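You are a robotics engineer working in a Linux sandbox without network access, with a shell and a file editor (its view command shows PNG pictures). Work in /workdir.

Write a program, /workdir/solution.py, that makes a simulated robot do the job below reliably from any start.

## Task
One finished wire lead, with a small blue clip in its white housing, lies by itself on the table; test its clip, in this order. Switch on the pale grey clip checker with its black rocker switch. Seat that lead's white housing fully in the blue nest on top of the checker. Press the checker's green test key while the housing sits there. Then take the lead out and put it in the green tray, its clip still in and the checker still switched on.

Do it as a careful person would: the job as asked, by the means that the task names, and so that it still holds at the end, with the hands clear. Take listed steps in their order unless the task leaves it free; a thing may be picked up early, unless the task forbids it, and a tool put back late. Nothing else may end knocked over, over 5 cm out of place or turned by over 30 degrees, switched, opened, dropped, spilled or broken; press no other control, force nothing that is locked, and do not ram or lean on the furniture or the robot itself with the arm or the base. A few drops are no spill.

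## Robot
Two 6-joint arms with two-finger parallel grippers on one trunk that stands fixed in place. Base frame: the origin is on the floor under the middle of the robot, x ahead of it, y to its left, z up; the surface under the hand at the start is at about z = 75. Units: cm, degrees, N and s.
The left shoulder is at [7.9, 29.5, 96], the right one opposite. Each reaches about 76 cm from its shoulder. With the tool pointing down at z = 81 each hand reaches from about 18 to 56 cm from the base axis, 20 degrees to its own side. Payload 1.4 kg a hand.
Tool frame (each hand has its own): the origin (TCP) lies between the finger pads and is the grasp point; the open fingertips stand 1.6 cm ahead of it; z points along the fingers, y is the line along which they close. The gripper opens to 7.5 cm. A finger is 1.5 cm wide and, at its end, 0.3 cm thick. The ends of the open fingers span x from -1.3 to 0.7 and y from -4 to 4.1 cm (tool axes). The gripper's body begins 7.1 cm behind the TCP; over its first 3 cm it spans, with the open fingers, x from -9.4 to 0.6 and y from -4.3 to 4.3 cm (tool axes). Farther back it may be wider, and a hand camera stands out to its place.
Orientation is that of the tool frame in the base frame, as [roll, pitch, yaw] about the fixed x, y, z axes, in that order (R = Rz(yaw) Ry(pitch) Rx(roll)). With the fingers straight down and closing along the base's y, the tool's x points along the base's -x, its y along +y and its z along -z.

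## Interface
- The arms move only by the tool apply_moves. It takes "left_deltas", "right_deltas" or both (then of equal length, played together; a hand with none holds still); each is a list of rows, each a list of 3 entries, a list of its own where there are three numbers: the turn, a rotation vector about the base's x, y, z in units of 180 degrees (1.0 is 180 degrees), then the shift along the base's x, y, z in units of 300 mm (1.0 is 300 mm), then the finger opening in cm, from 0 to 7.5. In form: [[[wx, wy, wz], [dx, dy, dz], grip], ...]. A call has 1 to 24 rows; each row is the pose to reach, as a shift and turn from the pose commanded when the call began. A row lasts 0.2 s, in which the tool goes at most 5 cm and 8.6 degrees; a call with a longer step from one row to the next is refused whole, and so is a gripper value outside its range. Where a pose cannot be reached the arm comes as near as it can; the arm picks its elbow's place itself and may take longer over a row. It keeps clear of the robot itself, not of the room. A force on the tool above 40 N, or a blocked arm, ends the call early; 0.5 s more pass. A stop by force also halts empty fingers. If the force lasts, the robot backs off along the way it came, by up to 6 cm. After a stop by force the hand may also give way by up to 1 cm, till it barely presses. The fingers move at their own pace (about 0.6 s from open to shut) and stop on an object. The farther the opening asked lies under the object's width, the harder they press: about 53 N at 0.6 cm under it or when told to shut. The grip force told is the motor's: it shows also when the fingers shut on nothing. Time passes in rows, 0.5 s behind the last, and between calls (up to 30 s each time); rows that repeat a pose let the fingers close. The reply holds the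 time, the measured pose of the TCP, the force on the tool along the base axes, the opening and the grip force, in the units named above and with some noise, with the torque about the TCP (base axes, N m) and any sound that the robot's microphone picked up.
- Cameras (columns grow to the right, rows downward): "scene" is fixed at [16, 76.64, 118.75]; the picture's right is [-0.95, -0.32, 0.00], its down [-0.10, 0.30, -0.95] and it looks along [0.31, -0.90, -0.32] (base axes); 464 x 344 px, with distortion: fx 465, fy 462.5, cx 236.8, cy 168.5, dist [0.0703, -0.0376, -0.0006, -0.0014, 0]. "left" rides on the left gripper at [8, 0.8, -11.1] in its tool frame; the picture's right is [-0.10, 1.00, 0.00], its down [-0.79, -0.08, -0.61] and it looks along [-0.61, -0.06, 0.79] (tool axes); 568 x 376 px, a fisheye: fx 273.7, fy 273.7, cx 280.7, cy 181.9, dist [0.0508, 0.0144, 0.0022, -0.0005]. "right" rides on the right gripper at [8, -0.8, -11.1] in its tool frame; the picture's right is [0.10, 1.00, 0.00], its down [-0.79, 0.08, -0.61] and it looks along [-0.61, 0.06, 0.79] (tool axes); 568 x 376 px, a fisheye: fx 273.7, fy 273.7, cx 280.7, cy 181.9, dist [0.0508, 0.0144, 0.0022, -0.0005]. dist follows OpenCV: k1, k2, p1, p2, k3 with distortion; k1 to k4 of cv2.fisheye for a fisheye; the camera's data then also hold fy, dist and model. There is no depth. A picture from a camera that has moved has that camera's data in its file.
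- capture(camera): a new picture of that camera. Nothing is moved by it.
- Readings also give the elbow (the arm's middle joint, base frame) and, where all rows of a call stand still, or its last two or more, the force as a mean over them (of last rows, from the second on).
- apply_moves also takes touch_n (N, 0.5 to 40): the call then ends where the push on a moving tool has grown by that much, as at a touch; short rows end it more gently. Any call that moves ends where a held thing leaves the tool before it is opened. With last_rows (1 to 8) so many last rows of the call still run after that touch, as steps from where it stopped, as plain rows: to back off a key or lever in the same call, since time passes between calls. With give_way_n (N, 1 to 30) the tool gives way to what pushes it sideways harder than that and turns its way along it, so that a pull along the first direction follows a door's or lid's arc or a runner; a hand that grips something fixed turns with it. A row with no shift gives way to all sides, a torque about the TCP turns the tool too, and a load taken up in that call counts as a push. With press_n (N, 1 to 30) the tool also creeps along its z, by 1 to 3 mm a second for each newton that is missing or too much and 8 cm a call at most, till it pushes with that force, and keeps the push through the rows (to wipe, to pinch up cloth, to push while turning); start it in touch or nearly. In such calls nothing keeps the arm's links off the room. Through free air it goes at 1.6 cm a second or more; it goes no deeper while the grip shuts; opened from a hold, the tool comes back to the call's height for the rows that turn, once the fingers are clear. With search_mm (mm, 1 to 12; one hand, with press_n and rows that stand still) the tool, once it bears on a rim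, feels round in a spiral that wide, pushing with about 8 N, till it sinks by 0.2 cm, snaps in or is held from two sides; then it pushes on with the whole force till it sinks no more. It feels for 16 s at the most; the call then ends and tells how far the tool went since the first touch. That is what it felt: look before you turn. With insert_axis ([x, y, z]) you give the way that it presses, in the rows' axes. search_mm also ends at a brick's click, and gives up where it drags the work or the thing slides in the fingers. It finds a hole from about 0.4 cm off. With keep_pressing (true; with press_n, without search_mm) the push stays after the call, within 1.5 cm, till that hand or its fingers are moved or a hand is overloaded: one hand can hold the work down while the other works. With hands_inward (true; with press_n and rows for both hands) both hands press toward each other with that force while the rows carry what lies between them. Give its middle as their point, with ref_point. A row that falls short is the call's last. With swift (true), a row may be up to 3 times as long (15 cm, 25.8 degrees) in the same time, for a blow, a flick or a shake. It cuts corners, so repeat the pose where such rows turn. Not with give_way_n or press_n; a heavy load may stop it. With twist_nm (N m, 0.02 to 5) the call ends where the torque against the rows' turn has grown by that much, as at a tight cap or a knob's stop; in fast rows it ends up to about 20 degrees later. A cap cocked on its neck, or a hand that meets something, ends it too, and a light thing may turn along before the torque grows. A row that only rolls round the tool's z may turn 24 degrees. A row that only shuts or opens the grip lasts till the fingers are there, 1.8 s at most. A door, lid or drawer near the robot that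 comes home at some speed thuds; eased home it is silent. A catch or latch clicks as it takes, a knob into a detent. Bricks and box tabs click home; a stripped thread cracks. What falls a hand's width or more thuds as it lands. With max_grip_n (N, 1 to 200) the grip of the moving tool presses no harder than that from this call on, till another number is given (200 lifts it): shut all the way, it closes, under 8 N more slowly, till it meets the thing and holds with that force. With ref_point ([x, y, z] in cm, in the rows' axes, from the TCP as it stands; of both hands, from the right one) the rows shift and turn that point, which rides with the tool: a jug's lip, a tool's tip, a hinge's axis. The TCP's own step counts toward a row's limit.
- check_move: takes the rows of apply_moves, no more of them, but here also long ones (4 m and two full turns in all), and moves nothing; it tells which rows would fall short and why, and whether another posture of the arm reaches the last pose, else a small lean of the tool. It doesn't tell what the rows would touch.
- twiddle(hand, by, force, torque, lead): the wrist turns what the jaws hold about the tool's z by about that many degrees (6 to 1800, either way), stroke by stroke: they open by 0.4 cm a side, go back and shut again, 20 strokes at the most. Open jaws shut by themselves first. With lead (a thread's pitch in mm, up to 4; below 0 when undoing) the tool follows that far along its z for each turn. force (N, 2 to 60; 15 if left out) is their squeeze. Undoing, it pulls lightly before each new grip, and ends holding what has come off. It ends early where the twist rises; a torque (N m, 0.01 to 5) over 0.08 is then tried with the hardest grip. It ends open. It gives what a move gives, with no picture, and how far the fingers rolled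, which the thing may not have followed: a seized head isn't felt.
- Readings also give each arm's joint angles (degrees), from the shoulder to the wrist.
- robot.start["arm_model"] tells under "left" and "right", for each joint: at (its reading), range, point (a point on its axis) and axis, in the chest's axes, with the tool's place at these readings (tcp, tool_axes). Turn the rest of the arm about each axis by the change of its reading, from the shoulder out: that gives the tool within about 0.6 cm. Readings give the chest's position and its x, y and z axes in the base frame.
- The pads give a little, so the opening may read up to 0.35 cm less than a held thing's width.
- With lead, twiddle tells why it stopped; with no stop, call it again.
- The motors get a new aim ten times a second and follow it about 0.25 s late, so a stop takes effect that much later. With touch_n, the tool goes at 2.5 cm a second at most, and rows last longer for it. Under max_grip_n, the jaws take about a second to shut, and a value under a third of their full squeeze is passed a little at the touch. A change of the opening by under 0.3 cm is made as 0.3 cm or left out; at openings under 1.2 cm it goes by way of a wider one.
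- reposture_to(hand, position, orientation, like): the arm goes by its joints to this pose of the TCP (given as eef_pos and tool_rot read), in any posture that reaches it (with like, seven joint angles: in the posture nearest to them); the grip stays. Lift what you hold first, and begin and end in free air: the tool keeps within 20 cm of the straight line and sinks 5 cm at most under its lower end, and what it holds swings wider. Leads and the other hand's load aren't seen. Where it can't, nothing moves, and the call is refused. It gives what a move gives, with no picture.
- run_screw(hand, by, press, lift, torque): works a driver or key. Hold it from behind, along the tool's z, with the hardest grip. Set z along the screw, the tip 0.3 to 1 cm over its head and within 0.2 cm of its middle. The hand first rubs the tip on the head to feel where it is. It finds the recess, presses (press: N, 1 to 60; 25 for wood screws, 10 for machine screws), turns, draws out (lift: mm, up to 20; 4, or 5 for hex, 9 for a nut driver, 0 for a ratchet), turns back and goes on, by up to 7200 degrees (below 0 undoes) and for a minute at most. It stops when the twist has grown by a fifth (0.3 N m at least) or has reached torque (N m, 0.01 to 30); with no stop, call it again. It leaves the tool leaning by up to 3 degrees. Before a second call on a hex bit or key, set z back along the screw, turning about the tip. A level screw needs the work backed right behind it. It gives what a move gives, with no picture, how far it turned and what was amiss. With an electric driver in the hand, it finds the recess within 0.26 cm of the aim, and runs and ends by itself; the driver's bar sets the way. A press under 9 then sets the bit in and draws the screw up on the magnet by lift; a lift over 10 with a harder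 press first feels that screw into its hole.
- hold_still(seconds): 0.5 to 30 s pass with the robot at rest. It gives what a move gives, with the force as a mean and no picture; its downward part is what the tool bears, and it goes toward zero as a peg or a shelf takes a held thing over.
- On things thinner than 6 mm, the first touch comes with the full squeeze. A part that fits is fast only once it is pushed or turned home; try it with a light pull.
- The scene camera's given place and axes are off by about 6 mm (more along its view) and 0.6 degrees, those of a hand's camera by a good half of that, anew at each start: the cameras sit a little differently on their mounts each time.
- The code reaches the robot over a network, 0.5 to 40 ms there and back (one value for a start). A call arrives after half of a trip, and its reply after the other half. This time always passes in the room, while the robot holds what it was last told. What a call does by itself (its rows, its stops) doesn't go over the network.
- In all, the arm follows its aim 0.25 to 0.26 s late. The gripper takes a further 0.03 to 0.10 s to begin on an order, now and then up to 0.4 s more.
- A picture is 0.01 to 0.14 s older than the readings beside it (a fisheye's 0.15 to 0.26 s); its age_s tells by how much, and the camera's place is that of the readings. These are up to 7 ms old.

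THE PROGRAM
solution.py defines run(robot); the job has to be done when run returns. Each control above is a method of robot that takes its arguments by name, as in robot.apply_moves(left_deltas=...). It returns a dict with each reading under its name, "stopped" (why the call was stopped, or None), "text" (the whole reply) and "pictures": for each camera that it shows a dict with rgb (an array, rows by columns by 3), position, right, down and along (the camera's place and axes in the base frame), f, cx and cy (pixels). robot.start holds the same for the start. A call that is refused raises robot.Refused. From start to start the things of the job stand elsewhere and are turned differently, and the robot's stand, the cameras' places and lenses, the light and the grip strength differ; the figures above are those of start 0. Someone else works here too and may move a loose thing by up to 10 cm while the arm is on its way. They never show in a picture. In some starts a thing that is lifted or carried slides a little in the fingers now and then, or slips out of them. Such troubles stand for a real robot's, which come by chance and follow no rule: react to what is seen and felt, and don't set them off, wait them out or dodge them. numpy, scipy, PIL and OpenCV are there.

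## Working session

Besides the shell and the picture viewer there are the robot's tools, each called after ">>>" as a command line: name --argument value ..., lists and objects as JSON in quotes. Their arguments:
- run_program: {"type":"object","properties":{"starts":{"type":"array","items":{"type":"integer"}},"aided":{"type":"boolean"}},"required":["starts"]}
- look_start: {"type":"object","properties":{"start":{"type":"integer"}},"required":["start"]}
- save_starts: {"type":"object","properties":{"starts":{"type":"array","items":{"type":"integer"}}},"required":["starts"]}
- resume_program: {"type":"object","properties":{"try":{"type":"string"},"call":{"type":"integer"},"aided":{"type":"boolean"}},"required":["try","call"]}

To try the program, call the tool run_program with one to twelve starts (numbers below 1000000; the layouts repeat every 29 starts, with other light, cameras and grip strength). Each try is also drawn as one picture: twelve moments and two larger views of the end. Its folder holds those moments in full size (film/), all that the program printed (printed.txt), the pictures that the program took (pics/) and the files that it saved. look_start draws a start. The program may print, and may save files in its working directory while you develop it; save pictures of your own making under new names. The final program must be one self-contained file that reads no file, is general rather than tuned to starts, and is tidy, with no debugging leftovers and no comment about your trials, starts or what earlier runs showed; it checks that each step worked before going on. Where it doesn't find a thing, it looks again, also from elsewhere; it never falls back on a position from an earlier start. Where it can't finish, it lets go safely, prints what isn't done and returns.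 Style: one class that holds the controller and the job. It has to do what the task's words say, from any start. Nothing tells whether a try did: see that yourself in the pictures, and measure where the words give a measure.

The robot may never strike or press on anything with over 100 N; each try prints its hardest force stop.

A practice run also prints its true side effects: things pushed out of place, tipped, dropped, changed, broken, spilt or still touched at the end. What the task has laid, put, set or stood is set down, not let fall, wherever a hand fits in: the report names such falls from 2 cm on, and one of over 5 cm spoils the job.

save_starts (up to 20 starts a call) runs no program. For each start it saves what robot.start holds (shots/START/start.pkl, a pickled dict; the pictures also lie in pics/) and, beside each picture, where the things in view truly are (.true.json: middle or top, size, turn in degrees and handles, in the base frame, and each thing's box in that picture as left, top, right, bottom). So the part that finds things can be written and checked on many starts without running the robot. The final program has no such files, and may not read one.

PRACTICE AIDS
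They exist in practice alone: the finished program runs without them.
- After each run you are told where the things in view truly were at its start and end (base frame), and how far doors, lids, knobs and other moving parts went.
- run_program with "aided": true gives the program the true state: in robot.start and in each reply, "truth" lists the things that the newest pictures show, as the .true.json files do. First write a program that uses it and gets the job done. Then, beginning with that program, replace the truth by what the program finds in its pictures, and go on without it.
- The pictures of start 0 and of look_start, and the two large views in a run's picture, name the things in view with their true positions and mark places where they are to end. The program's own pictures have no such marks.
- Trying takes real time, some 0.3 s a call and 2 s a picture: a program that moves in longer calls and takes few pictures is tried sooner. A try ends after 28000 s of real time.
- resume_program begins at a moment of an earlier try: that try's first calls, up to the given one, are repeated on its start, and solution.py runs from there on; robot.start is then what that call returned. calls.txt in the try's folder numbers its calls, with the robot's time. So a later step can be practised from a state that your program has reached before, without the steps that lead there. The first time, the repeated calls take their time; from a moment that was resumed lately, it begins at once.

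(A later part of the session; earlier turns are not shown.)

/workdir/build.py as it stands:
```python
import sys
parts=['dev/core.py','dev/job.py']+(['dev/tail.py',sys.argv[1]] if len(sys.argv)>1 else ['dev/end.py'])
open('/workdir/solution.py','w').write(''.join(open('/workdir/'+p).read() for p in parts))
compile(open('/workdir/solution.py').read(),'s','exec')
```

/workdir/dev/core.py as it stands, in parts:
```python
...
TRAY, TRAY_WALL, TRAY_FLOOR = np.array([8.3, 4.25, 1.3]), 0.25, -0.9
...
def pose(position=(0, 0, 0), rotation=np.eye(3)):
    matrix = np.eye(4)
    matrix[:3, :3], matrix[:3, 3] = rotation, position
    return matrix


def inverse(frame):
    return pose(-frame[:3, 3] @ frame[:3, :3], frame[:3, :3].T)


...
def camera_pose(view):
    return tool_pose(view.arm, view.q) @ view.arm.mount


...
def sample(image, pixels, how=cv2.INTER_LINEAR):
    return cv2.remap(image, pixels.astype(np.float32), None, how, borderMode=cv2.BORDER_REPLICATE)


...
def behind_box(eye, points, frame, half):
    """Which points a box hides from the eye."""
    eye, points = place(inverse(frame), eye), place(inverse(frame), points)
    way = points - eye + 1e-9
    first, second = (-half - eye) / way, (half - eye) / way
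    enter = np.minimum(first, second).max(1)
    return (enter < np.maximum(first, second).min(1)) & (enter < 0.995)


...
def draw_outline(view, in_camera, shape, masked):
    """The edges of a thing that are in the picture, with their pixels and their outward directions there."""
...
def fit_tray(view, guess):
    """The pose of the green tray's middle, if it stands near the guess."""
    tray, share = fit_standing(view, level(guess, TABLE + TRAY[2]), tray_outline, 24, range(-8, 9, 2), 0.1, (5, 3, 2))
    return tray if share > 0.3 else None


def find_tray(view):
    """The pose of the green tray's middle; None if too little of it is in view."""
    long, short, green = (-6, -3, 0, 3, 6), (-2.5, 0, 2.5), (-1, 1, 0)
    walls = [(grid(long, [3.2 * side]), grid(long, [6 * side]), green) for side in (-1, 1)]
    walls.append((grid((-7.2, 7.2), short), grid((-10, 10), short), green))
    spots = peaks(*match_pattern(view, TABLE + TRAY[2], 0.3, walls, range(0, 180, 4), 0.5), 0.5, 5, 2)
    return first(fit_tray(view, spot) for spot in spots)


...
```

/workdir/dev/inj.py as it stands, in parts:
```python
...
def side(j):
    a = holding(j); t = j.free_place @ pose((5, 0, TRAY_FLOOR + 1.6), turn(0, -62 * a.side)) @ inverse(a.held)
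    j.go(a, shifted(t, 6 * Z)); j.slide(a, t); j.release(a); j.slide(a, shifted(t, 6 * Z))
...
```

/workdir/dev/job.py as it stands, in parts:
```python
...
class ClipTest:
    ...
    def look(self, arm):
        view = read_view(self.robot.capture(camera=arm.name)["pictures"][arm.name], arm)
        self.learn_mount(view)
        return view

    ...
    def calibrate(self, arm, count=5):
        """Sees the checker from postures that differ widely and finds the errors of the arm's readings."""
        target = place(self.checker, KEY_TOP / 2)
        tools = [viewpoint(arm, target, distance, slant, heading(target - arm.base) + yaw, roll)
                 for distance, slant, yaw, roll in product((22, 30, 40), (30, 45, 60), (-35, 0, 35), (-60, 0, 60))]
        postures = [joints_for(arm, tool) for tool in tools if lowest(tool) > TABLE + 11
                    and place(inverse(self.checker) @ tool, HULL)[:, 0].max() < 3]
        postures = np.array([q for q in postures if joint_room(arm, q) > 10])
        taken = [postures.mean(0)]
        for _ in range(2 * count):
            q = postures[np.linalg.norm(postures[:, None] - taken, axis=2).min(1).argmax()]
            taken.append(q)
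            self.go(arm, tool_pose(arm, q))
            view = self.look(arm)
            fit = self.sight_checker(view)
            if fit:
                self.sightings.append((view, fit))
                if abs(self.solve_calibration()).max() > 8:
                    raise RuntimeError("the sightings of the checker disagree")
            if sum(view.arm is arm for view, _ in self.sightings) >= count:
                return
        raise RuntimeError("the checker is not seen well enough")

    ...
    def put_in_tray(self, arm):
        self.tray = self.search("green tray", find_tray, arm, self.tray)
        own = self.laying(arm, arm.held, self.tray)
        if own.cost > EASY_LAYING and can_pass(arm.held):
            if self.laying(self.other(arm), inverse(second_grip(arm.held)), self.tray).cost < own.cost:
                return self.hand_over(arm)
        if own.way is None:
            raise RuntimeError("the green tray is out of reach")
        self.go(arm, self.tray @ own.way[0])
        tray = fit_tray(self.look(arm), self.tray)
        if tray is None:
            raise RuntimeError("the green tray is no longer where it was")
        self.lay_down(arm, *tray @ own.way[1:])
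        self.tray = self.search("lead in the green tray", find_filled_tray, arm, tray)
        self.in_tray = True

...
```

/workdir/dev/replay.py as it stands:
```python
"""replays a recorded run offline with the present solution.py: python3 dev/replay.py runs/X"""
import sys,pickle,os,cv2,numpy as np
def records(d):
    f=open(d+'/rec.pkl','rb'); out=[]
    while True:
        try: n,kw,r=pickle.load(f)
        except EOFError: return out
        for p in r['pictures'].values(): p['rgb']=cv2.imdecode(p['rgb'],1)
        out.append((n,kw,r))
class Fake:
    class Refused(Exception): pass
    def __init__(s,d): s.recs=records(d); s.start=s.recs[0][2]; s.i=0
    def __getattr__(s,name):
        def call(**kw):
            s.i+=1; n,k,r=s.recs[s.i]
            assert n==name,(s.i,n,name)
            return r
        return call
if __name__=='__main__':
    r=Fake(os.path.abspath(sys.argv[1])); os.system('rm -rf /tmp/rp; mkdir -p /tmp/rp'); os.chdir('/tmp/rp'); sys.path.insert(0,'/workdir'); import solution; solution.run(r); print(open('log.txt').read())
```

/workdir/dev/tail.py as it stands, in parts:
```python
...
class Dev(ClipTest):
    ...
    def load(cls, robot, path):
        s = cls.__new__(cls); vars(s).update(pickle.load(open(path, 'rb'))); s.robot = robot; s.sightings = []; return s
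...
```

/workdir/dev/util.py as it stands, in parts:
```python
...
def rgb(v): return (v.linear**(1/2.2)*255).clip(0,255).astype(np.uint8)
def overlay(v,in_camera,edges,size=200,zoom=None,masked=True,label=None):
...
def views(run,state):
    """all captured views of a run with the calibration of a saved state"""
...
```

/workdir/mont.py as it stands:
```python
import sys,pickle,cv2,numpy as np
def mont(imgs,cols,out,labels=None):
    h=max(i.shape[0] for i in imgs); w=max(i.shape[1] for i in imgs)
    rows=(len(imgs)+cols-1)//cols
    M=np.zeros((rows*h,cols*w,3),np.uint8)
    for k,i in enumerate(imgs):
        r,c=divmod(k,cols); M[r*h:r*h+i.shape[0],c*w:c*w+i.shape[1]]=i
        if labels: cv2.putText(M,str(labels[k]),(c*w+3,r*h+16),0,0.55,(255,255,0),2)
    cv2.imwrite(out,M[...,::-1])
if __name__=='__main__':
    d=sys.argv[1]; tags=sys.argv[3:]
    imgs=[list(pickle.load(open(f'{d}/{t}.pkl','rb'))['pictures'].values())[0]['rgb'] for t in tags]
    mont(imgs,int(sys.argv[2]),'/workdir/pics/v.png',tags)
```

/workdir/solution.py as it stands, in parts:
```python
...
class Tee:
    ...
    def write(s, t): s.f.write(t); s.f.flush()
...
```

View /workdir/pics/p.png

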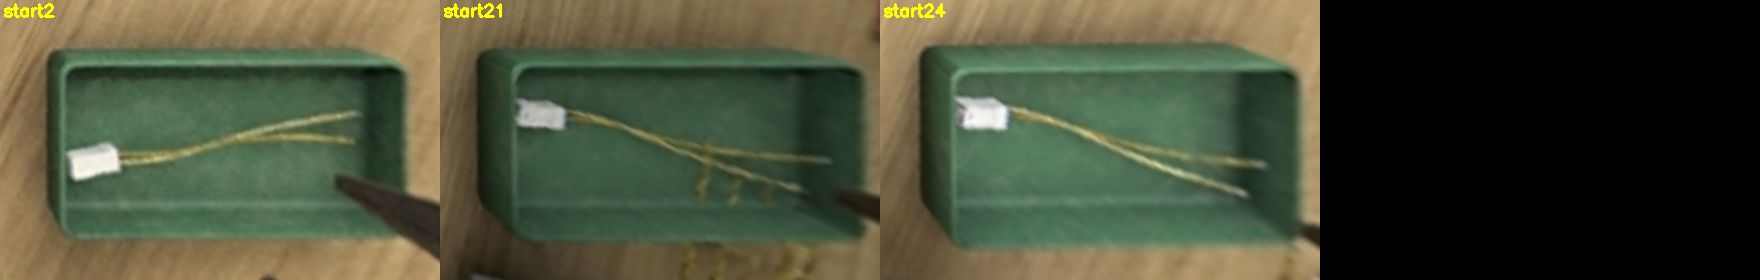

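```bash
cd /workdir && cat dev/t_tray6.py dev/util.py dist.py | cut -c1-220; python3 dist.py 025 | cut -c1-200 | head -20
```

```text
import sys,re; sys.path.insert(0,'/workdir/dev')
from util import *
import core
sh=[]; f0=core.fit_standing
def f1(*a):
    r=f0(*a); sh.append(r[1]); return r
core.fit_standing=f1; out=[]
for d in sorted(glob.glob('/workdir/runs/01[89]_*')+glob.glob('/workdir/runs/02[03]_*')):
    log=open(d+'/log.txt').read(); st,V=views(d,sorted(glob.glob(d+'/state_*'))[-1])
    for c in re.findall(r'\[(\d+) [^\]]*\]   found [a-z ]*green tray',log):
        t=find_tray(V[int(c)]); out.append((sh[-1],np.inf if t is None else np.linalg.norm(t[:2,3]-st['tray'][:2,3])))
A=np.array(out); print(len(A),np.percentile(A,(0,5,50,95,100),axis=0).T)
import sys,pickle,json,glob,time; sys.path[:0]=['/workdir','/workdir/dev']
from core import *
from mont import mont
np.set_printoptions(precision=2,suppress=True,linewidth=220)
def pview(r,h,start):
    arm=read_arm(start,h); arm.q=backward(arm,read_tool(r,h)); arm.opening=r[h+'_gripper_width']
    return read_view(r['pictures'][h],arm)
def rgb(v): return (v.linear**(1/2.2)*255).clip(0,255).astype(np.uint8)
def overlay(v,in_camera,edges,size=200,zoom=None,masked=True,label=None):
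    e,p,n=draw_outline(v,in_camera,edges,masked)
    if not len(p): return cv2.resize(rgb(v),(size*2,size*2))
    c=(p.min(0)+p.max(0))/2; w=max((p.max(0)-p.min(0)).max()*1.2+10,40); z=zoom or 2*size/w
    M=np.array([[z,0,size-c[0]*z],[0,z,size-c[1]*z]])
    o=cv2.warpAffine(((v.linear/np.percentile(v.linear,99.5)).clip(0,1)**(1/2.4)*255).astype(np.uint8),M,(2*size,2*size),flags=cv2.INTER_CUBIC)
    for a in p*z+M[:,2]: cv2.circle(o,tuple((a*16).astype(int)),20,(255,0,255),-1,cv2.LINE_AA,4)
    if label: cv2.putText(o,label,(3,14),0,0.45,(255,255,0),1)
    return o
from replay import records
import copy
def views(run,state):
    """all captured views of a run with the calibration of a saved state"""
    st=pickle.load(open(state,'rb')); arms={a.name:a for a in st['arms']}; out={}; last={}
    for i,(n,kw,r) in enumerate(records(run)):
        if 'left_eef_pos' in r: last=r
        if n=='capture':
            h=kw['camera']; a=arms[h]; a.q=read_joints(a,last); a.opening=last[h+'_gripper_width']
            v=read_view(r['pictures'][h],a); v.truth={t['name']:t for t in r.get('truth') or []}; v.reply=last; v.tools={k:tool_pose(b,read_joints(b,last)) for k,b in arms.items()}; out[i]=v
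    return st,out
def P(T): return f'{T[:3, 3]} {Rotation.from_matrix(T[:3, :3]).as_euler("xyz", degrees=True).round(1)}'
import sys,glob,pickle,numpy as np
for d in sorted(glob.glob(f'/workdir/runs/{sys.argv[1]}_*'),key=lambda s:int(s.split('start')[-1])):
    f=open(d+'/rec.pkl','rb'); last={}; out=[]; n=0; grasped=False
    while True:
        try: name,kw,rep=pickle.load(f)
        except EOFError: break
        if any(0.7<rep.get(h+'_gripper_width',7)<1.3 for h in('left','right')): grasped=True
        for t in rep.get('truth') or []:
            k=t['name']; p=np.array(t.get('centre',t.get('top')))
            if k not in('finished wire lead','pass tray','rework tray','clip checker') or (k=='finished wire lead' and grasped): continue
            if k in last and np.linalg.norm(p-last[k])>0.25: out.append(f'{k}@{n}:{(p-last[k]).round(1)}')
            last[k]=p
        n+=1
    print(d.split('_')[-1],out)
start0 []
start1 []
start2 []
start3 []
start4 []
start5 []
start6 ['pass tray@82:[7.1 1.3 0. ]']
start7 []
start8 []
start21 []
start24 []
```

```bash
cd /workdir && python3 dist.py 026 | cut -c1-200 | tr '\n' ' '; echo; grep -v -E "settled|calibrated|checker \[" runs/025_start6/log.txt | sed -n 1,40p | cut -c1-140
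```

```text
start1 ['clip checker@380:[ 0.1 -0.3  0. ]'] start2 [] start3 [] start4 [] start5 [] start6 [] start7 [] start8 [] start9 [] start21 [] start24 [] 
[5 9s f7]   found checker 
[21 53s f13]   found green tray [38.12 10.95 76.16] [  0.    0.  102.5]
[36 96s f18] SURVEY set() ([39.2, -8.0, 75.4], -90.0, 90, None)
[45 110s f20]   pushed [-4.08 -0.3  -1.34] [-5.0, -2.4, 4.6]
[46 111s f20]   pushed [-4.08 -0.23 -0.17] [0.9, 0.6, -3.4]
[48 113s f21] SWITCH_ON {'power'} ([39.2, -8.0, 75.4], -90.0, 90, None)
[50 117s f22]   found lead [39.31 -8.13 75.39] [0.  0.  7.9]
[50 117s f22]   picking right [0.62 0.   1.28] [180.  10. 180.]
[58 128s f24]   pushed [40.29 -8.   75.19] [-0.6, -0.2, 5.8]
[60 129s f25]   grasped right 0.95 [ 0.46  0.   -0.37] ([39.2, -7.9, 75.4], -90.0, 90, None)
[61 132s f25] PICK_UP {'power'} ([38.9, -8.1, 83.1], -90.0, 89, None)
[61 132s f25]   meeting_place [42.  0. 91.] [ 20.  70. -60.]
[66 146s f26]   held [ 0.11 -0.38  0.34  0.3   0.01 -0.39] ([41.3, 0.0, 90.6], -169.0, 20, None)
[68 148s f27]   held [ 0.01  0.03  0.24  0.39  0.07 -0.73] ([41.3, 0.0, 90.6], -169.0, 20, None)
[71 151s f27]   grasped left 0.97 [-0.3   0.    0.18] ([41.3, 0.0, 90.6], -169.0, 20, None)
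[73 155s f27] HAND_OVER {'power'} ([41.3, 0.0, 90.7], -169.0, 20, None)
INJ hand_over turned
[73 155s f27]   laying left 20.0 [ 6.31  1.69 -0.1 ] [178.1  19.9   8.3]
[78 172s f27]   pushed [40.08 -5.53 75.21] [0.2, 0.6, 2.9]
[81 176s f27] SET_ASIDE {'power'} ([38.6, -5.5, 75.4], 106.0, 90, None)
[85 187s f30]   found lead [39.66 -5.34 75.39] [180.    0.   16.7]
[85 187s f30]   picking right [0.62 0.   1.28] [180.  10. 180.]
[91 195s f34]   pushed [39.73 -5.39 75.25] [-2.8, -2.2, 5.3]
[93 197s f36]   grasped right 0.95 [0.49 0.   0.38] ([38.6, -5.5, 75.4], 106.0, 90, None)
[94 200s f36] PICK_UP {'power'} ([38.3, -5.7, 83.2], 106.0, 89, None)
[94 200s f36]   meeting_place [42.  0. 91.] [-160.   70.  -60.]
[100 215s f37]   held [ 0.15  0.32 -0.61  0.72 -0.4   1.12] ([41.3, 0.0, 90.6], 11.0, 20, None)
[102 216s f38]   held [-0.01  0.03  0.1   0.61 -0.31  0.44] ([41.3, 0.0, 90.6], 11.0, 20, None)
[111 224s f38]   grasped left 0.97 [-0.23  0.   -0.12] ([41.3, -0.1, 90.5], 11.0, 20, None)
[113 228s f38] HAND_OVER {'power'} ([41.3, -0.1, 90.6], 11.0, 20, None)
[113 228s f38]   laying left 5.0 [ 6.29  1.45 -0.32] [ 0.5  5.  19.4]
[118 244s f38]   pushed [40.02 -5.59 75.58] [-0.5, 3.4, 3.7]
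[121 248s f38] SET_ASIDE {'power'} ([38.6, -5.8, 75.4], -64.0, 91, None)
[125 258s f39]   found lead [39.13 -5.77 75.4 ] [ 0.   0.  25.8]
[125 258s f39]   picking right [0.62 0.   1.28] [180.  10. 180.]
[131 267s f41]   pushed [39.64 -5.53 75.24] [-0.9, 0.1, 6.8]
[133 268s f42]   grasped right 0.95 [ 0.49  0.   -0.38] ([38.6, -5.7, 75.4], -63.0, 91, None)
[134 271s f42] PICK_UP {'power'} ([38.2, -5.9, 83.1], -63.0, 90, None)
[134 271s f42]   meeting_place [42.  0. 91.] [ 20.  70. -60.]
[140 286s f43]   held [ 0.16 -0.32  0.37  0.71  0.11 -0.13] ([41.3, -0.1, 90.6], -169.0, 21, None)
```

```bash
cd /workdir && python3 - <<'E'
import sys; sys.path.insert(0,'dev')
from replay import records
for i,(n,kw,r) in enumerate(records('runs/025_start6')):
    if 70<=i<=86:
        t={x['name']:x for x in r.get('truth') or []}
        print(i,n,round(r.get('clock',0),1),r.get('left_eef_pos'),r.get('left_elbow'),r.get('left_ft_force'),[ (t[k].get('centre'),t[k].get('yaw')) for k in ('pass tray',) if k in t])
E
```

```text
70 apply_moves 150.1 [41.01, 0.75, 91.92] [16.09, 25.49, 120.8] [-0.9, 1.1, -0.5] [([38.1, 11.1, 76.3], 103.0)]
71 apply_moves 151.4 [41.09, 0.77, 91.94] [16.09, 25.49, 120.8] [-1.4, 0.7, -0.1] [([38.1, 11.1, 76.3], 103.0)]
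72 apply_moves 152.7 [41.1, 0.78, 91.94] [16.09, 25.49, 120.8] [-1.9, 0.9, 0.4] [([38.1, 11.1, 76.3], 103.0)]
73 apply_moves 155.3 [41.11, 0.77, 91.96] [16.09, 25.49, 120.8] [-1.4, 1.2, 0.4] [([38.1, 11.1, 76.3], 103.0)]
74 apply_moves 160.3 [41.13, 0.76, 91.98] [16.09, 25.49, 120.8] [-1.7, 1.1, 1.0] [([38.1, 11.1, 76.3], 103.0)]
75 apply_moves 165.6 [38.51, -5.17, 84.37] [15.91, 15.69, 117.41] [-4.4, 6.4, 0.0] [([38.1, 11.1, 76.3], 103.0)]
76 apply_moves 167.8 [36.15, -6.09, 82.02] [15.19, 11.59, 114.71] [-1.8, 4.7, 0.9] [([38.1, 11.1, 76.3], 103.0)]
77 apply_moves 169.5 [36.17, -6.06, 77.78] [16.01, 10.2, 113.0] [-0.3, 1.3, 1.7] [([38.1, 11.1, 76.3], 103.0)]
78 apply_moves 171.7 [37.23, -6.11, 76.88] [16.6, 9.91, 112.39] [0.2, 0.6, 2.9] [([38.1, 11.1, 76.3], 103.0)]
79 apply_moves 172.4 [37.21, -5.94, 77.0] [16.61, 10.0, 112.51] [1.6, -4.9, 0.4] [([38.1, 11.1, 76.3], 103.0)]
80 apply_moves 174.6 [37.18, -6.04, 76.95] [16.59, 10.01, 112.4] [0.8, 0.1, 0.2] [([38.1, 11.1, 76.3], 103.0)]
81 apply_moves 176.5 [36.18, -5.98, 81.56] [15.3, 11.41, 114.59] [0.6, 1.4, -1.8] [([38.1, 11.1, 76.3], 103.0)]
82 apply_moves 181.9 [31.6, 30.09, 96.21] [10.2, 29.59, 122.31] [-0.9, -1.2, 0.1] [([45.2, 12.4, 76.3], 103.0)]
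83 apply_moves 183.8 [27.6, 32.19, 98.17] [6.99, 30.1, 122.4] [2.9, 0.1, 1.3] [([45.2, 12.4, 76.3], 103.0)]
84 apply_moves 186.8 [27.58, 32.2, 98.17] [6.99, 30.1, 122.4] [2.6, -1.0, 0.4] [([45.2, 12.4, 76.3], 103.0)]
85 capture 0 None None None [([45.2, 12.4, 76.3], 103.0)]
86 apply_moves 190.1 [27.57, 32.2, 98.16] [6.9, 30.11, 122.37] [2.3, 0.4, 1.1] [([45.2, 12.4, 76.3], 103.0)]
```

```bash
cd /workdir && cat > dev/t_tray7.py <<'E'
import sys,re; sys.path.insert(0,'/workdir/dev')
from util import *
import core
sh=[]; f0=core.fit_standing
def f1(*a):
    r=f0(*a); sh.append(r); return r
core.fit_standing=f1; good=[]; bad=[]
for d in sorted(glob.glob('/workdir/runs/020_*')+glob.glob('/workdir/runs/02[456]_*')):
    log=open(d+'/log.txt').read()
    m=re.findall(r'\[(\d+) [^\]]*\]   found green tray',log); e=re.findall(r'\[(\d+) [^\]]*\] PUT_IN_TRAY',log)
    if not e: continue
    st,V=views(d,sorted(glob.glob(d+'/state_*'))[-1]); c=max(int(x) for x in m if int(x)<int(e[-1]))
    close=min(k for k in V if k>c); t0=find_tray(V[c]); t=fit_tray(V[close],t0)
    if t is None: print(d,'none'); continue
    good.append((sh[-1][1],np.linalg.norm(t[:2,3]-t0[:2,3])))
    for dx,dy in ((3,0),(-3,0),(6,0),(-6,0),(5,1),(-5,-1),(0,3),(0,-3),(0,7.8),(0,-7.8),(3,3)):
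        g=t@pose((dx,dy,0)); r=fit_tray(V[close],g)
        if r is not None: bad.append((dx,dy,sh[-1][1],np.linalg.norm(r[:2,3]-t[:2,3]),np.linalg.norm(r[:2,3]-g[:2,3])))
G=np.array(good); B=np.array(bad); print(len(G),np.percentile(G,(0,5,50,95,100),axis=0).T)
B=B[B[:,3]>0.8]; print(len(B),'false of',len(G)*11); print(np.percentile(B[:,2:],(0,5,50,95,100),axis=0).T)
for k in np.unique(B[:,:2],axis=0): s=B[(B[:,:2]==k).all(1)]; print(k,len(s),s[:,2].max().round(2))
E
python3 dev/t_tray7.py
```

```text
30 [[0.56 0.72 0.96 1.   1.  ]
 [0.02 0.13 0.26 0.84 1.07]]
226 false of 330
[[0.3  0.33 0.53 0.71 0.82]
 [0.81 1.01 3.44 6.45 8.87]
 [0.03 0.18 1.15 2.78 3.98]]
[-6.  0.] 26 0.81
[-5. -1.] 25 0.8
[-3.  0.] 27 0.79
[ 0.  -7.8] 7 0.39
[ 0. -3.] 21 0.76
[0. 3.] 22 0.67
[0.  7.8] 8 0.41
[3. 0.] 28 0.82
[3. 3.] 4 0.34
[5. 1.] 28 0.64
[6. 0.] 30 0.67
```

```bash
cd /workdir && cat > dev/t_tray8.py <<'E'
import sys,re; sys.path.insert(0,'/workdir/dev')
from util import *
import core
S=[]
for d in sorted(glob.glob('/workdir/runs/020_*')+glob.glob('/workdir/runs/02[3456]_*')):
    log=open(d+'/log.txt').read()
    m=re.findall(r'\[(\d+) [^\]]*\]   found green tray',log); e=re.findall(r'\[(\d+) [^\]]*\] PUT_IN_TRAY',log)
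    if not e: continue
    st,V=views(d,sorted(glob.glob(d+'/state_*'))[-1]); c=max(int(x) for x in m if int(x)<int(e[-1]))
    close=min(k for k in V if k>c); t0=find_tray(V[c]); t=fit_tray(V[close],t0); r=find_tray(V[close])
    S.append((d,V[close],t))
    print(d[-12:], 'none' if r is None else np.linalg.norm(r[:2,3]-t[:2,3]).round(2),end='; ')
pickle.dump(S,open('/tmp/close.pkl','wb'))
ims=[cv2.resize(rgb(v),(284,188)) for _,v,_ in S[:30]]
ims+= [0*ims[0]]*(-len(ims)%6)
cv2.imwrite('/workdir/pics/p.png',np.vstack([np.hstack(ims[i:i+6]) for i in range(0,len(ims),6)])[...,::-1])
E
python3 dev/t_tray8.py
```

```text
20_start1003 none; _start123456 0.0; 0_start20455 0.01; _start222222 0.41; 0_start31337 none; _start345678 none; 0_start48211 0.0; _start500001 0.0; 0_start50500 0.0; _start654321 0.0; 0_start77777 0.04; _start999998 0.0; /023_start15 0.0; /023_start21 0.0; /023_start22 0.0; /023_start24 0.0; s/024_start0 0.43; s/024_start1 0.11; /024_start21 0.0; /024_start24 0.0; s/024_start3 0.0; s/024_start4 none; s/024_start5 0.74; s/024_start6 none; s/024_start7 22.61; s/024_start8 0.0; s/024_start9 0.12; s/025_start0 0.0; /025_start21 0.62; /025_start24 0.1; s/025_start3 0.0; s/026_start2 0.0; /026_start21 0.0; /026_start24 0.0; 
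```

View /workdir/pics/p.png

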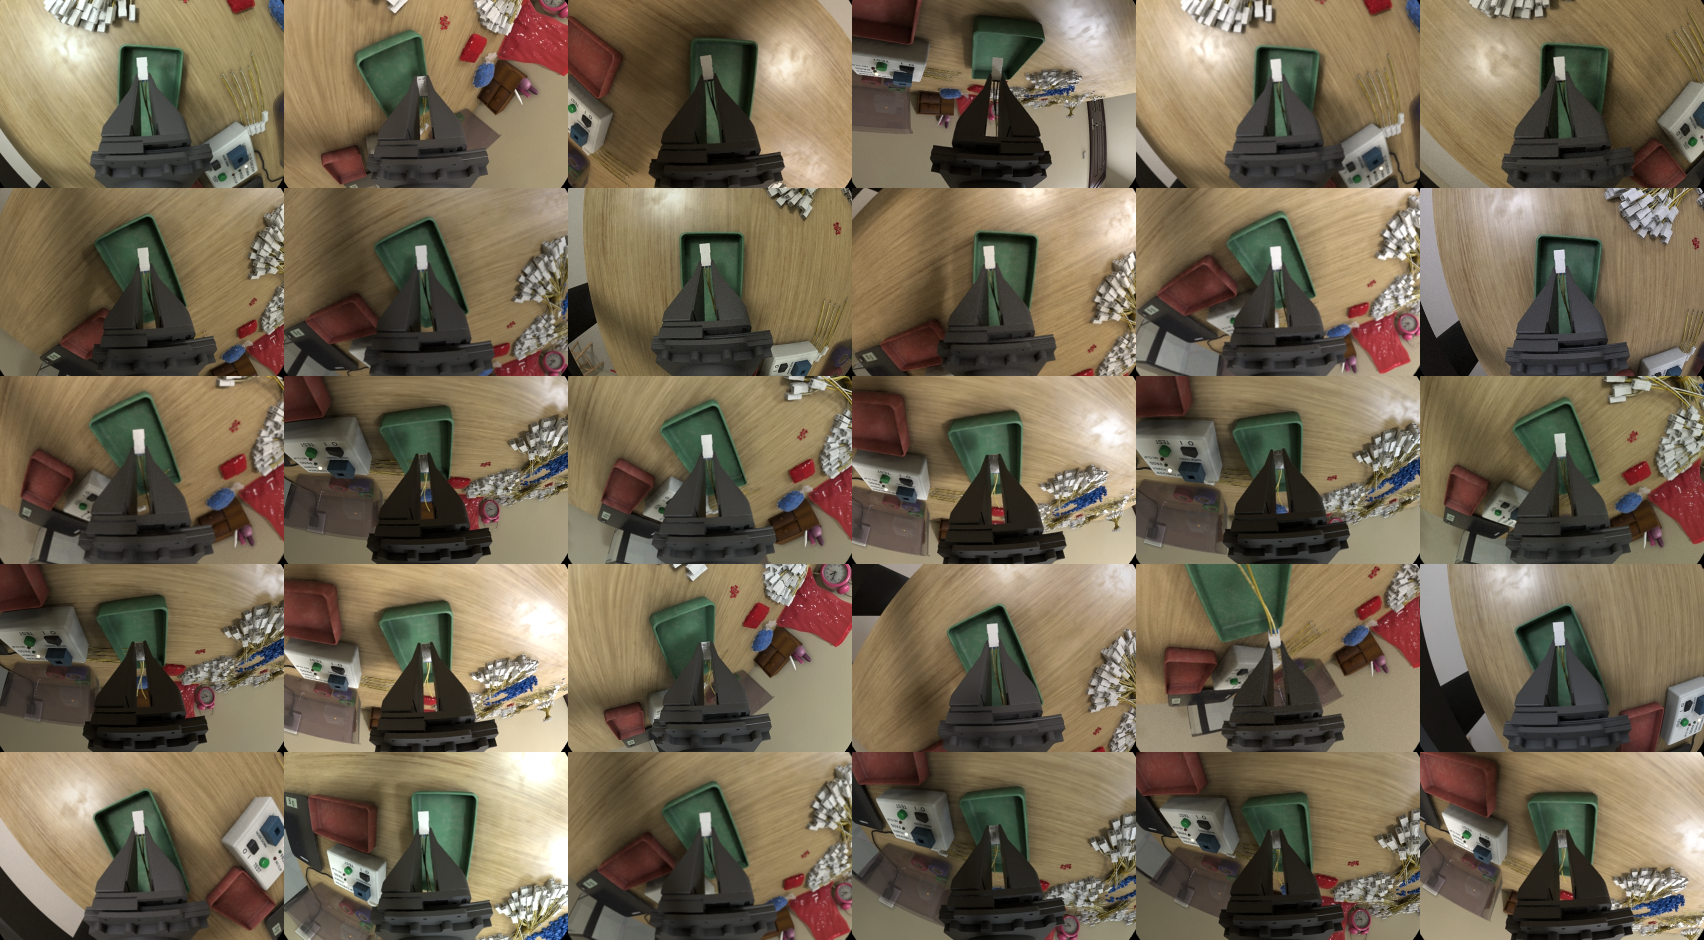

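```bash
cd /workdir && cat > dev/t_tray9.py <<'E'
import sys,re; sys.path.insert(0,'/workdir/dev')
from util import *
import core
def worst(view,tray,k=4):
    edges, pixels, normals = draw_outline(view, inverse(camera_pose(view)) @ tray, tray_outline, True)
    inner, outer = sample(view.log, pixels + k * np.array([-normals, normals])) @ (-1, 1, 0)
    sides = [sign * edges[:, axis] > TRAY[axis] - 0.3 for axis, sign in product((0, 1), (-1, 1))]
    return min([np.median((inner-outer)[side]) for side in sides if side.sum() > 5]+[9])
S=pickle.load(open('/tmp/close.pkl','rb')); good=[];bad=[]
for d,v,t in S:
    good.append(worst(v,t))
    for dx,dy in ((3,0),(-3,0),(6,0),(-6,0),(5,1),(-5,-1),(0,3),(0,-3),(0,7.8),(0,-7.8),(3,3)):
        g=t@pose((dx,dy,0)); r=fit_tray(v,g)
        if r is not None and np.linalg.norm(r[:2,3]-t[:2,3])>0.8: bad.append((dx,dy,worst(v,r),np.linalg.norm(r[:2,3]-t[:2,3]),np.linalg.norm(r[:2,3]-g[:2,3])))
print(np.sort(good)); B=np.array(bad); print(len(B)); B=B[B[:,2]>0.25]; print(len(B)); print(B[np.argsort(-B[:,3])][:25])
far=[]
for d in sorted(glob.glob('/workdir/runs/020_*')+glob.glob('/workdir/runs/02[36]_*')):
    log=open(d+'/log.txt').read(); st,V=views(d,sorted(glob.glob(d+'/state_*'))[-1])
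    for c in re.findall(r'\[(\d+) [^\]]*\]   found [a-z ]*green tray',log):
        t=find_tray(V[int(c)])
        if t is not None: far.append(worst(V[int(c)],t))
print(len(far),np.sort(far)[:15])
E
python3 dev/t_tray9.py
```

```text
[0.19 0.51 0.59 0.62 0.65 0.67 0.68 0.7  0.71 0.71 0.76 0.77 0.85 0.85 0.9  0.9  0.9  0.9  0.91 0.92 0.92 0.93 0.93 0.93 0.94 0.94 0.94 0.94 0.95 0.96 0.96 0.98 0.99 1.03]
258
28
[[-6.    0.    0.98  6.64  0.64]
 [-6.    0.    0.96  6.62  0.62]
 [-6.    0.    0.67  6.34  0.34]
 [-5.   -1.    0.67  6.34  1.66]
 [-6.    0.    0.96  6.27  0.27]
 [ 6.    0.    1.08  6.01  0.03]
 [-5.   -1.    9.    5.99  1.38]
 [-6.    0.    0.97  5.97  0.03]
 [-6.    0.    0.98  5.89  0.11]
 [-6.    0.    0.95  5.82  0.18]
 [ 6.    0.    0.83  5.78  0.22]
 [ 6.    0.    0.95  5.73  0.31]
 [ 6.    0.    0.91  5.69  0.31]
 [-6.    0.    1.04  5.65  0.35]
 [-5.   -1.    1.03  5.65  1.2 ]
 [-6.    0.    0.75  5.62  0.38]
 [-6.    0.    1.    5.6   0.4 ]
 [-5.   -1.    0.96  5.58  1.15]
 [-6.    0.    1.    5.56  0.44]
 [ 6.    0.    1.07  5.54  0.46]
 [ 5.    1.    1.01  5.42  1.08]
 [ 5.    1.    1.02  5.14  1.01]
 [ 6.    0.    1.    5.08  0.92]
 [-5.   -1.    0.95  5.04  1.01]
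 [-5.   -1.    0.97  4.63  1.06]]
77 [0.06 0.28 0.58 0.61 0.68 0.74 0.74 0.74 0.75 0.75 0.76 0.76 0.77 0.77 0.78]
```

```bash
cd /workdir && cat > dev/t_tray10.py <<'E'
exec(open('/workdir/dev/t_tray9.py').read().split("S=pickle")[0])
S=pickle.load(open('/tmp/close.pkl','rb'))
R=sorted([(worst(v,t),d,v,t) for d,v,t in S],key=lambda r:r[0])[:4]
print([(round(r[0],2),r[1][-14:],[round(worst(r[2],r[3],k),2) for k in (3,6,8)]) for r in R])
cv2.imwrite('/workdir/pics/p.png',np.hstack([overlay(v,inverse(camera_pose(v))@t,tray_outline) for _,d,v,t in R])[...,::-1])
E
python3 dev/t_tray10.py
```

```text
[(np.float64(0.19), 'ns/025_start21', [np.float64(0.13), np.float64(0.4), np.float64(0.77)]), (np.float64(0.51), '20_start222222', [np.float64(0.39), np.float64(0.55), np.float64(0.55)]), (np.float64(0.59), 'ns/023_start24', [np.float64(0.52), np.float64(0.69), np.float64(0.77)]), (np.float64(0.62), 'ns/024_start24', [np.float64(0.55), np.float64(0.71), np.float64(0.78)])]
```

View /workdir/pics/p.png

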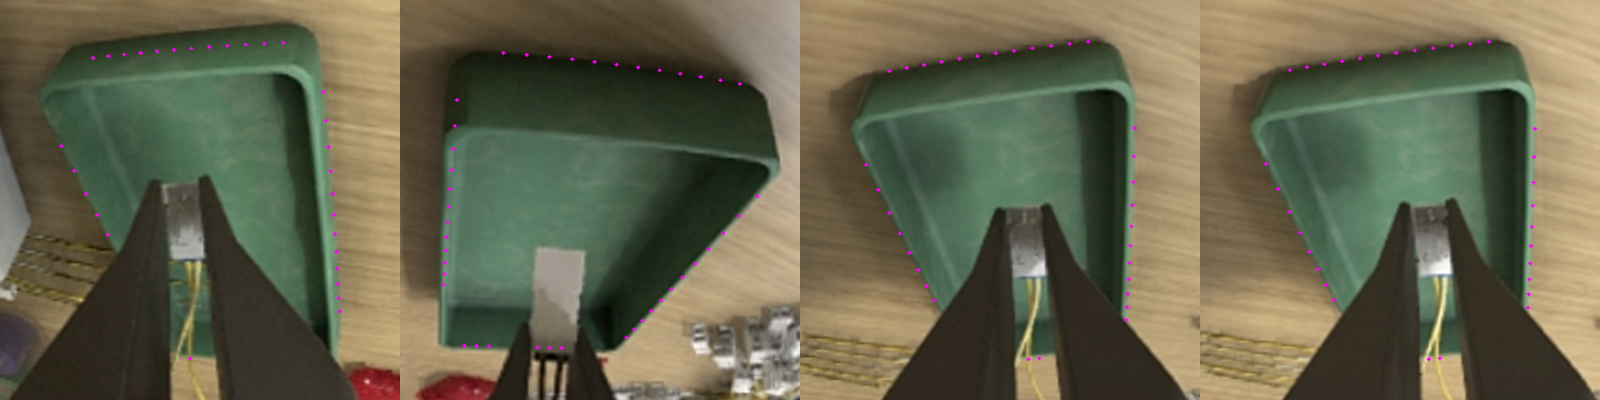

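```bash
cd /workdir && python3 - <<'E'
c=open('dev/core.py').read(); j=open('dev/job.py').read()
old='''def find_tray(view):'''
new='''def shows_all_sides(view, tray):
    """Whether the green ends at each side of a tray that is in view; one that was moved along itself fits at two."""
    edges, pixels, normals = draw_outline(view, inverse(camera_pose(view)) @ tray, tray_outline, True)
    inner, outer = sample(view.log, pixels + 6 * np.array([-normals, normals])) @ (-1, 1, 0)
    sides = [sign * edges[:, axis] > TRAY[axis] - 0.3 for axis, sign in product((0, 1), (-1, 1))]
    return all(np.percentile((inner - outer)[side], 70) > 0.25 for side in sides if side.sum() > 7)


def find_tray(view):'''
assert c.count(old)==1; c=c.replace(old,new)
old='''        tray = fit_tray(self.look(arm), self.tray)
        if tray is None:
'''
new='''        view = self.look(arm)
        tray = fit_tray(view, self.tray)
        if tray is None or not shows_all_sides(view, tray):
'''
assert old in j; j=j.replace(old,new)
old='''    first, second = (-half - eye) / way, (half - eye) / way
    enter = np.minimum(first, second).max(1)
    return (enter < np.maximum(first, second).min(1)) & (enter < 0.995)
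'''
new='''    crossings = np.array([(-half - eye) / way, (half - eye) / way])
    enter = crossings.min(0).max(1)
    return (enter < crossings.max(0).min(1)) & (enter < 0.995)
'''
assert old in c; c=c.replace(old,new)
open('dev/core.py','w').write(c); open('dev/job.py','w').write(j)
E
cat > dev/t_tray11.py <<'E'
import sys,re; sys.path.insert(0,'/workdir/dev')
from util import *
S=pickle.load(open('/tmp/close.pkl','rb')); bad=[]
print([d[-12:] for d,v,t in S if not shows_all_sides(v,t)])
for d,v,t in S:
    for dx,dy in ((3,0),(-3,0),(2,0),(0,3),(0,-3),(0,7.8),(0,-7.8),(3,3)):
        r=fit_tray(v,t@pose((dx,dy,0)))
        if r is not None and np.linalg.norm(r[:2,3]-t[:2,3])>0.8: bad.append((dx,dy,shows_all_sides(v,r),np.linalg.norm(r[:2,3]-t[:2,3])))
B=np.array(bad); print(len(B),B[:,2].sum()); print(B[B[:,2]>0][:,[0,1,3]].round(1).tolist())
E
python3 dev/t_tray11.py; python3 build.py; awk 'length>120{print FILENAME":"FNR": "length}' dev/core.py dev/job.py; python3 -m pyflakes solution.py 2>&1 | head
```

```text
[]
156 10.0
[[0.0, -3.0, 1.4], [0.0, 3.0, 1.2], [0.0, -3.0, 1.3], [0.0, -3.0, 0.9], [0.0, 3.0, 1.2], [0.0, 3.0, 2.6], [0.0, 7.8, 6.8], [-3.0, 0.0, 1.1], [3.0, 0.0, 1.0], [0.0, -3.0, 1.3]]
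dev/core.py:199: 122
dev/core.py:214: 121
dev/core.py:395: 125
dev/core.py:397: 121
dev/core.py:422: 121
dev/core.py:468: 121
dev/core.py:476: 127
dev/core.py:509: 130
dev/core.py:574: 125
dev/core.py:712: 122
dev/job.py:53: 121
dev/job.py:244: 134
dev/job.py:264: 123
dev/job.py:272: 121
dev/job.py:274: 124
dev/job.py:279: 122
dev/job.py:290: 125
dev/job.py:419: 121
python3.13: No module named pyflakes
```

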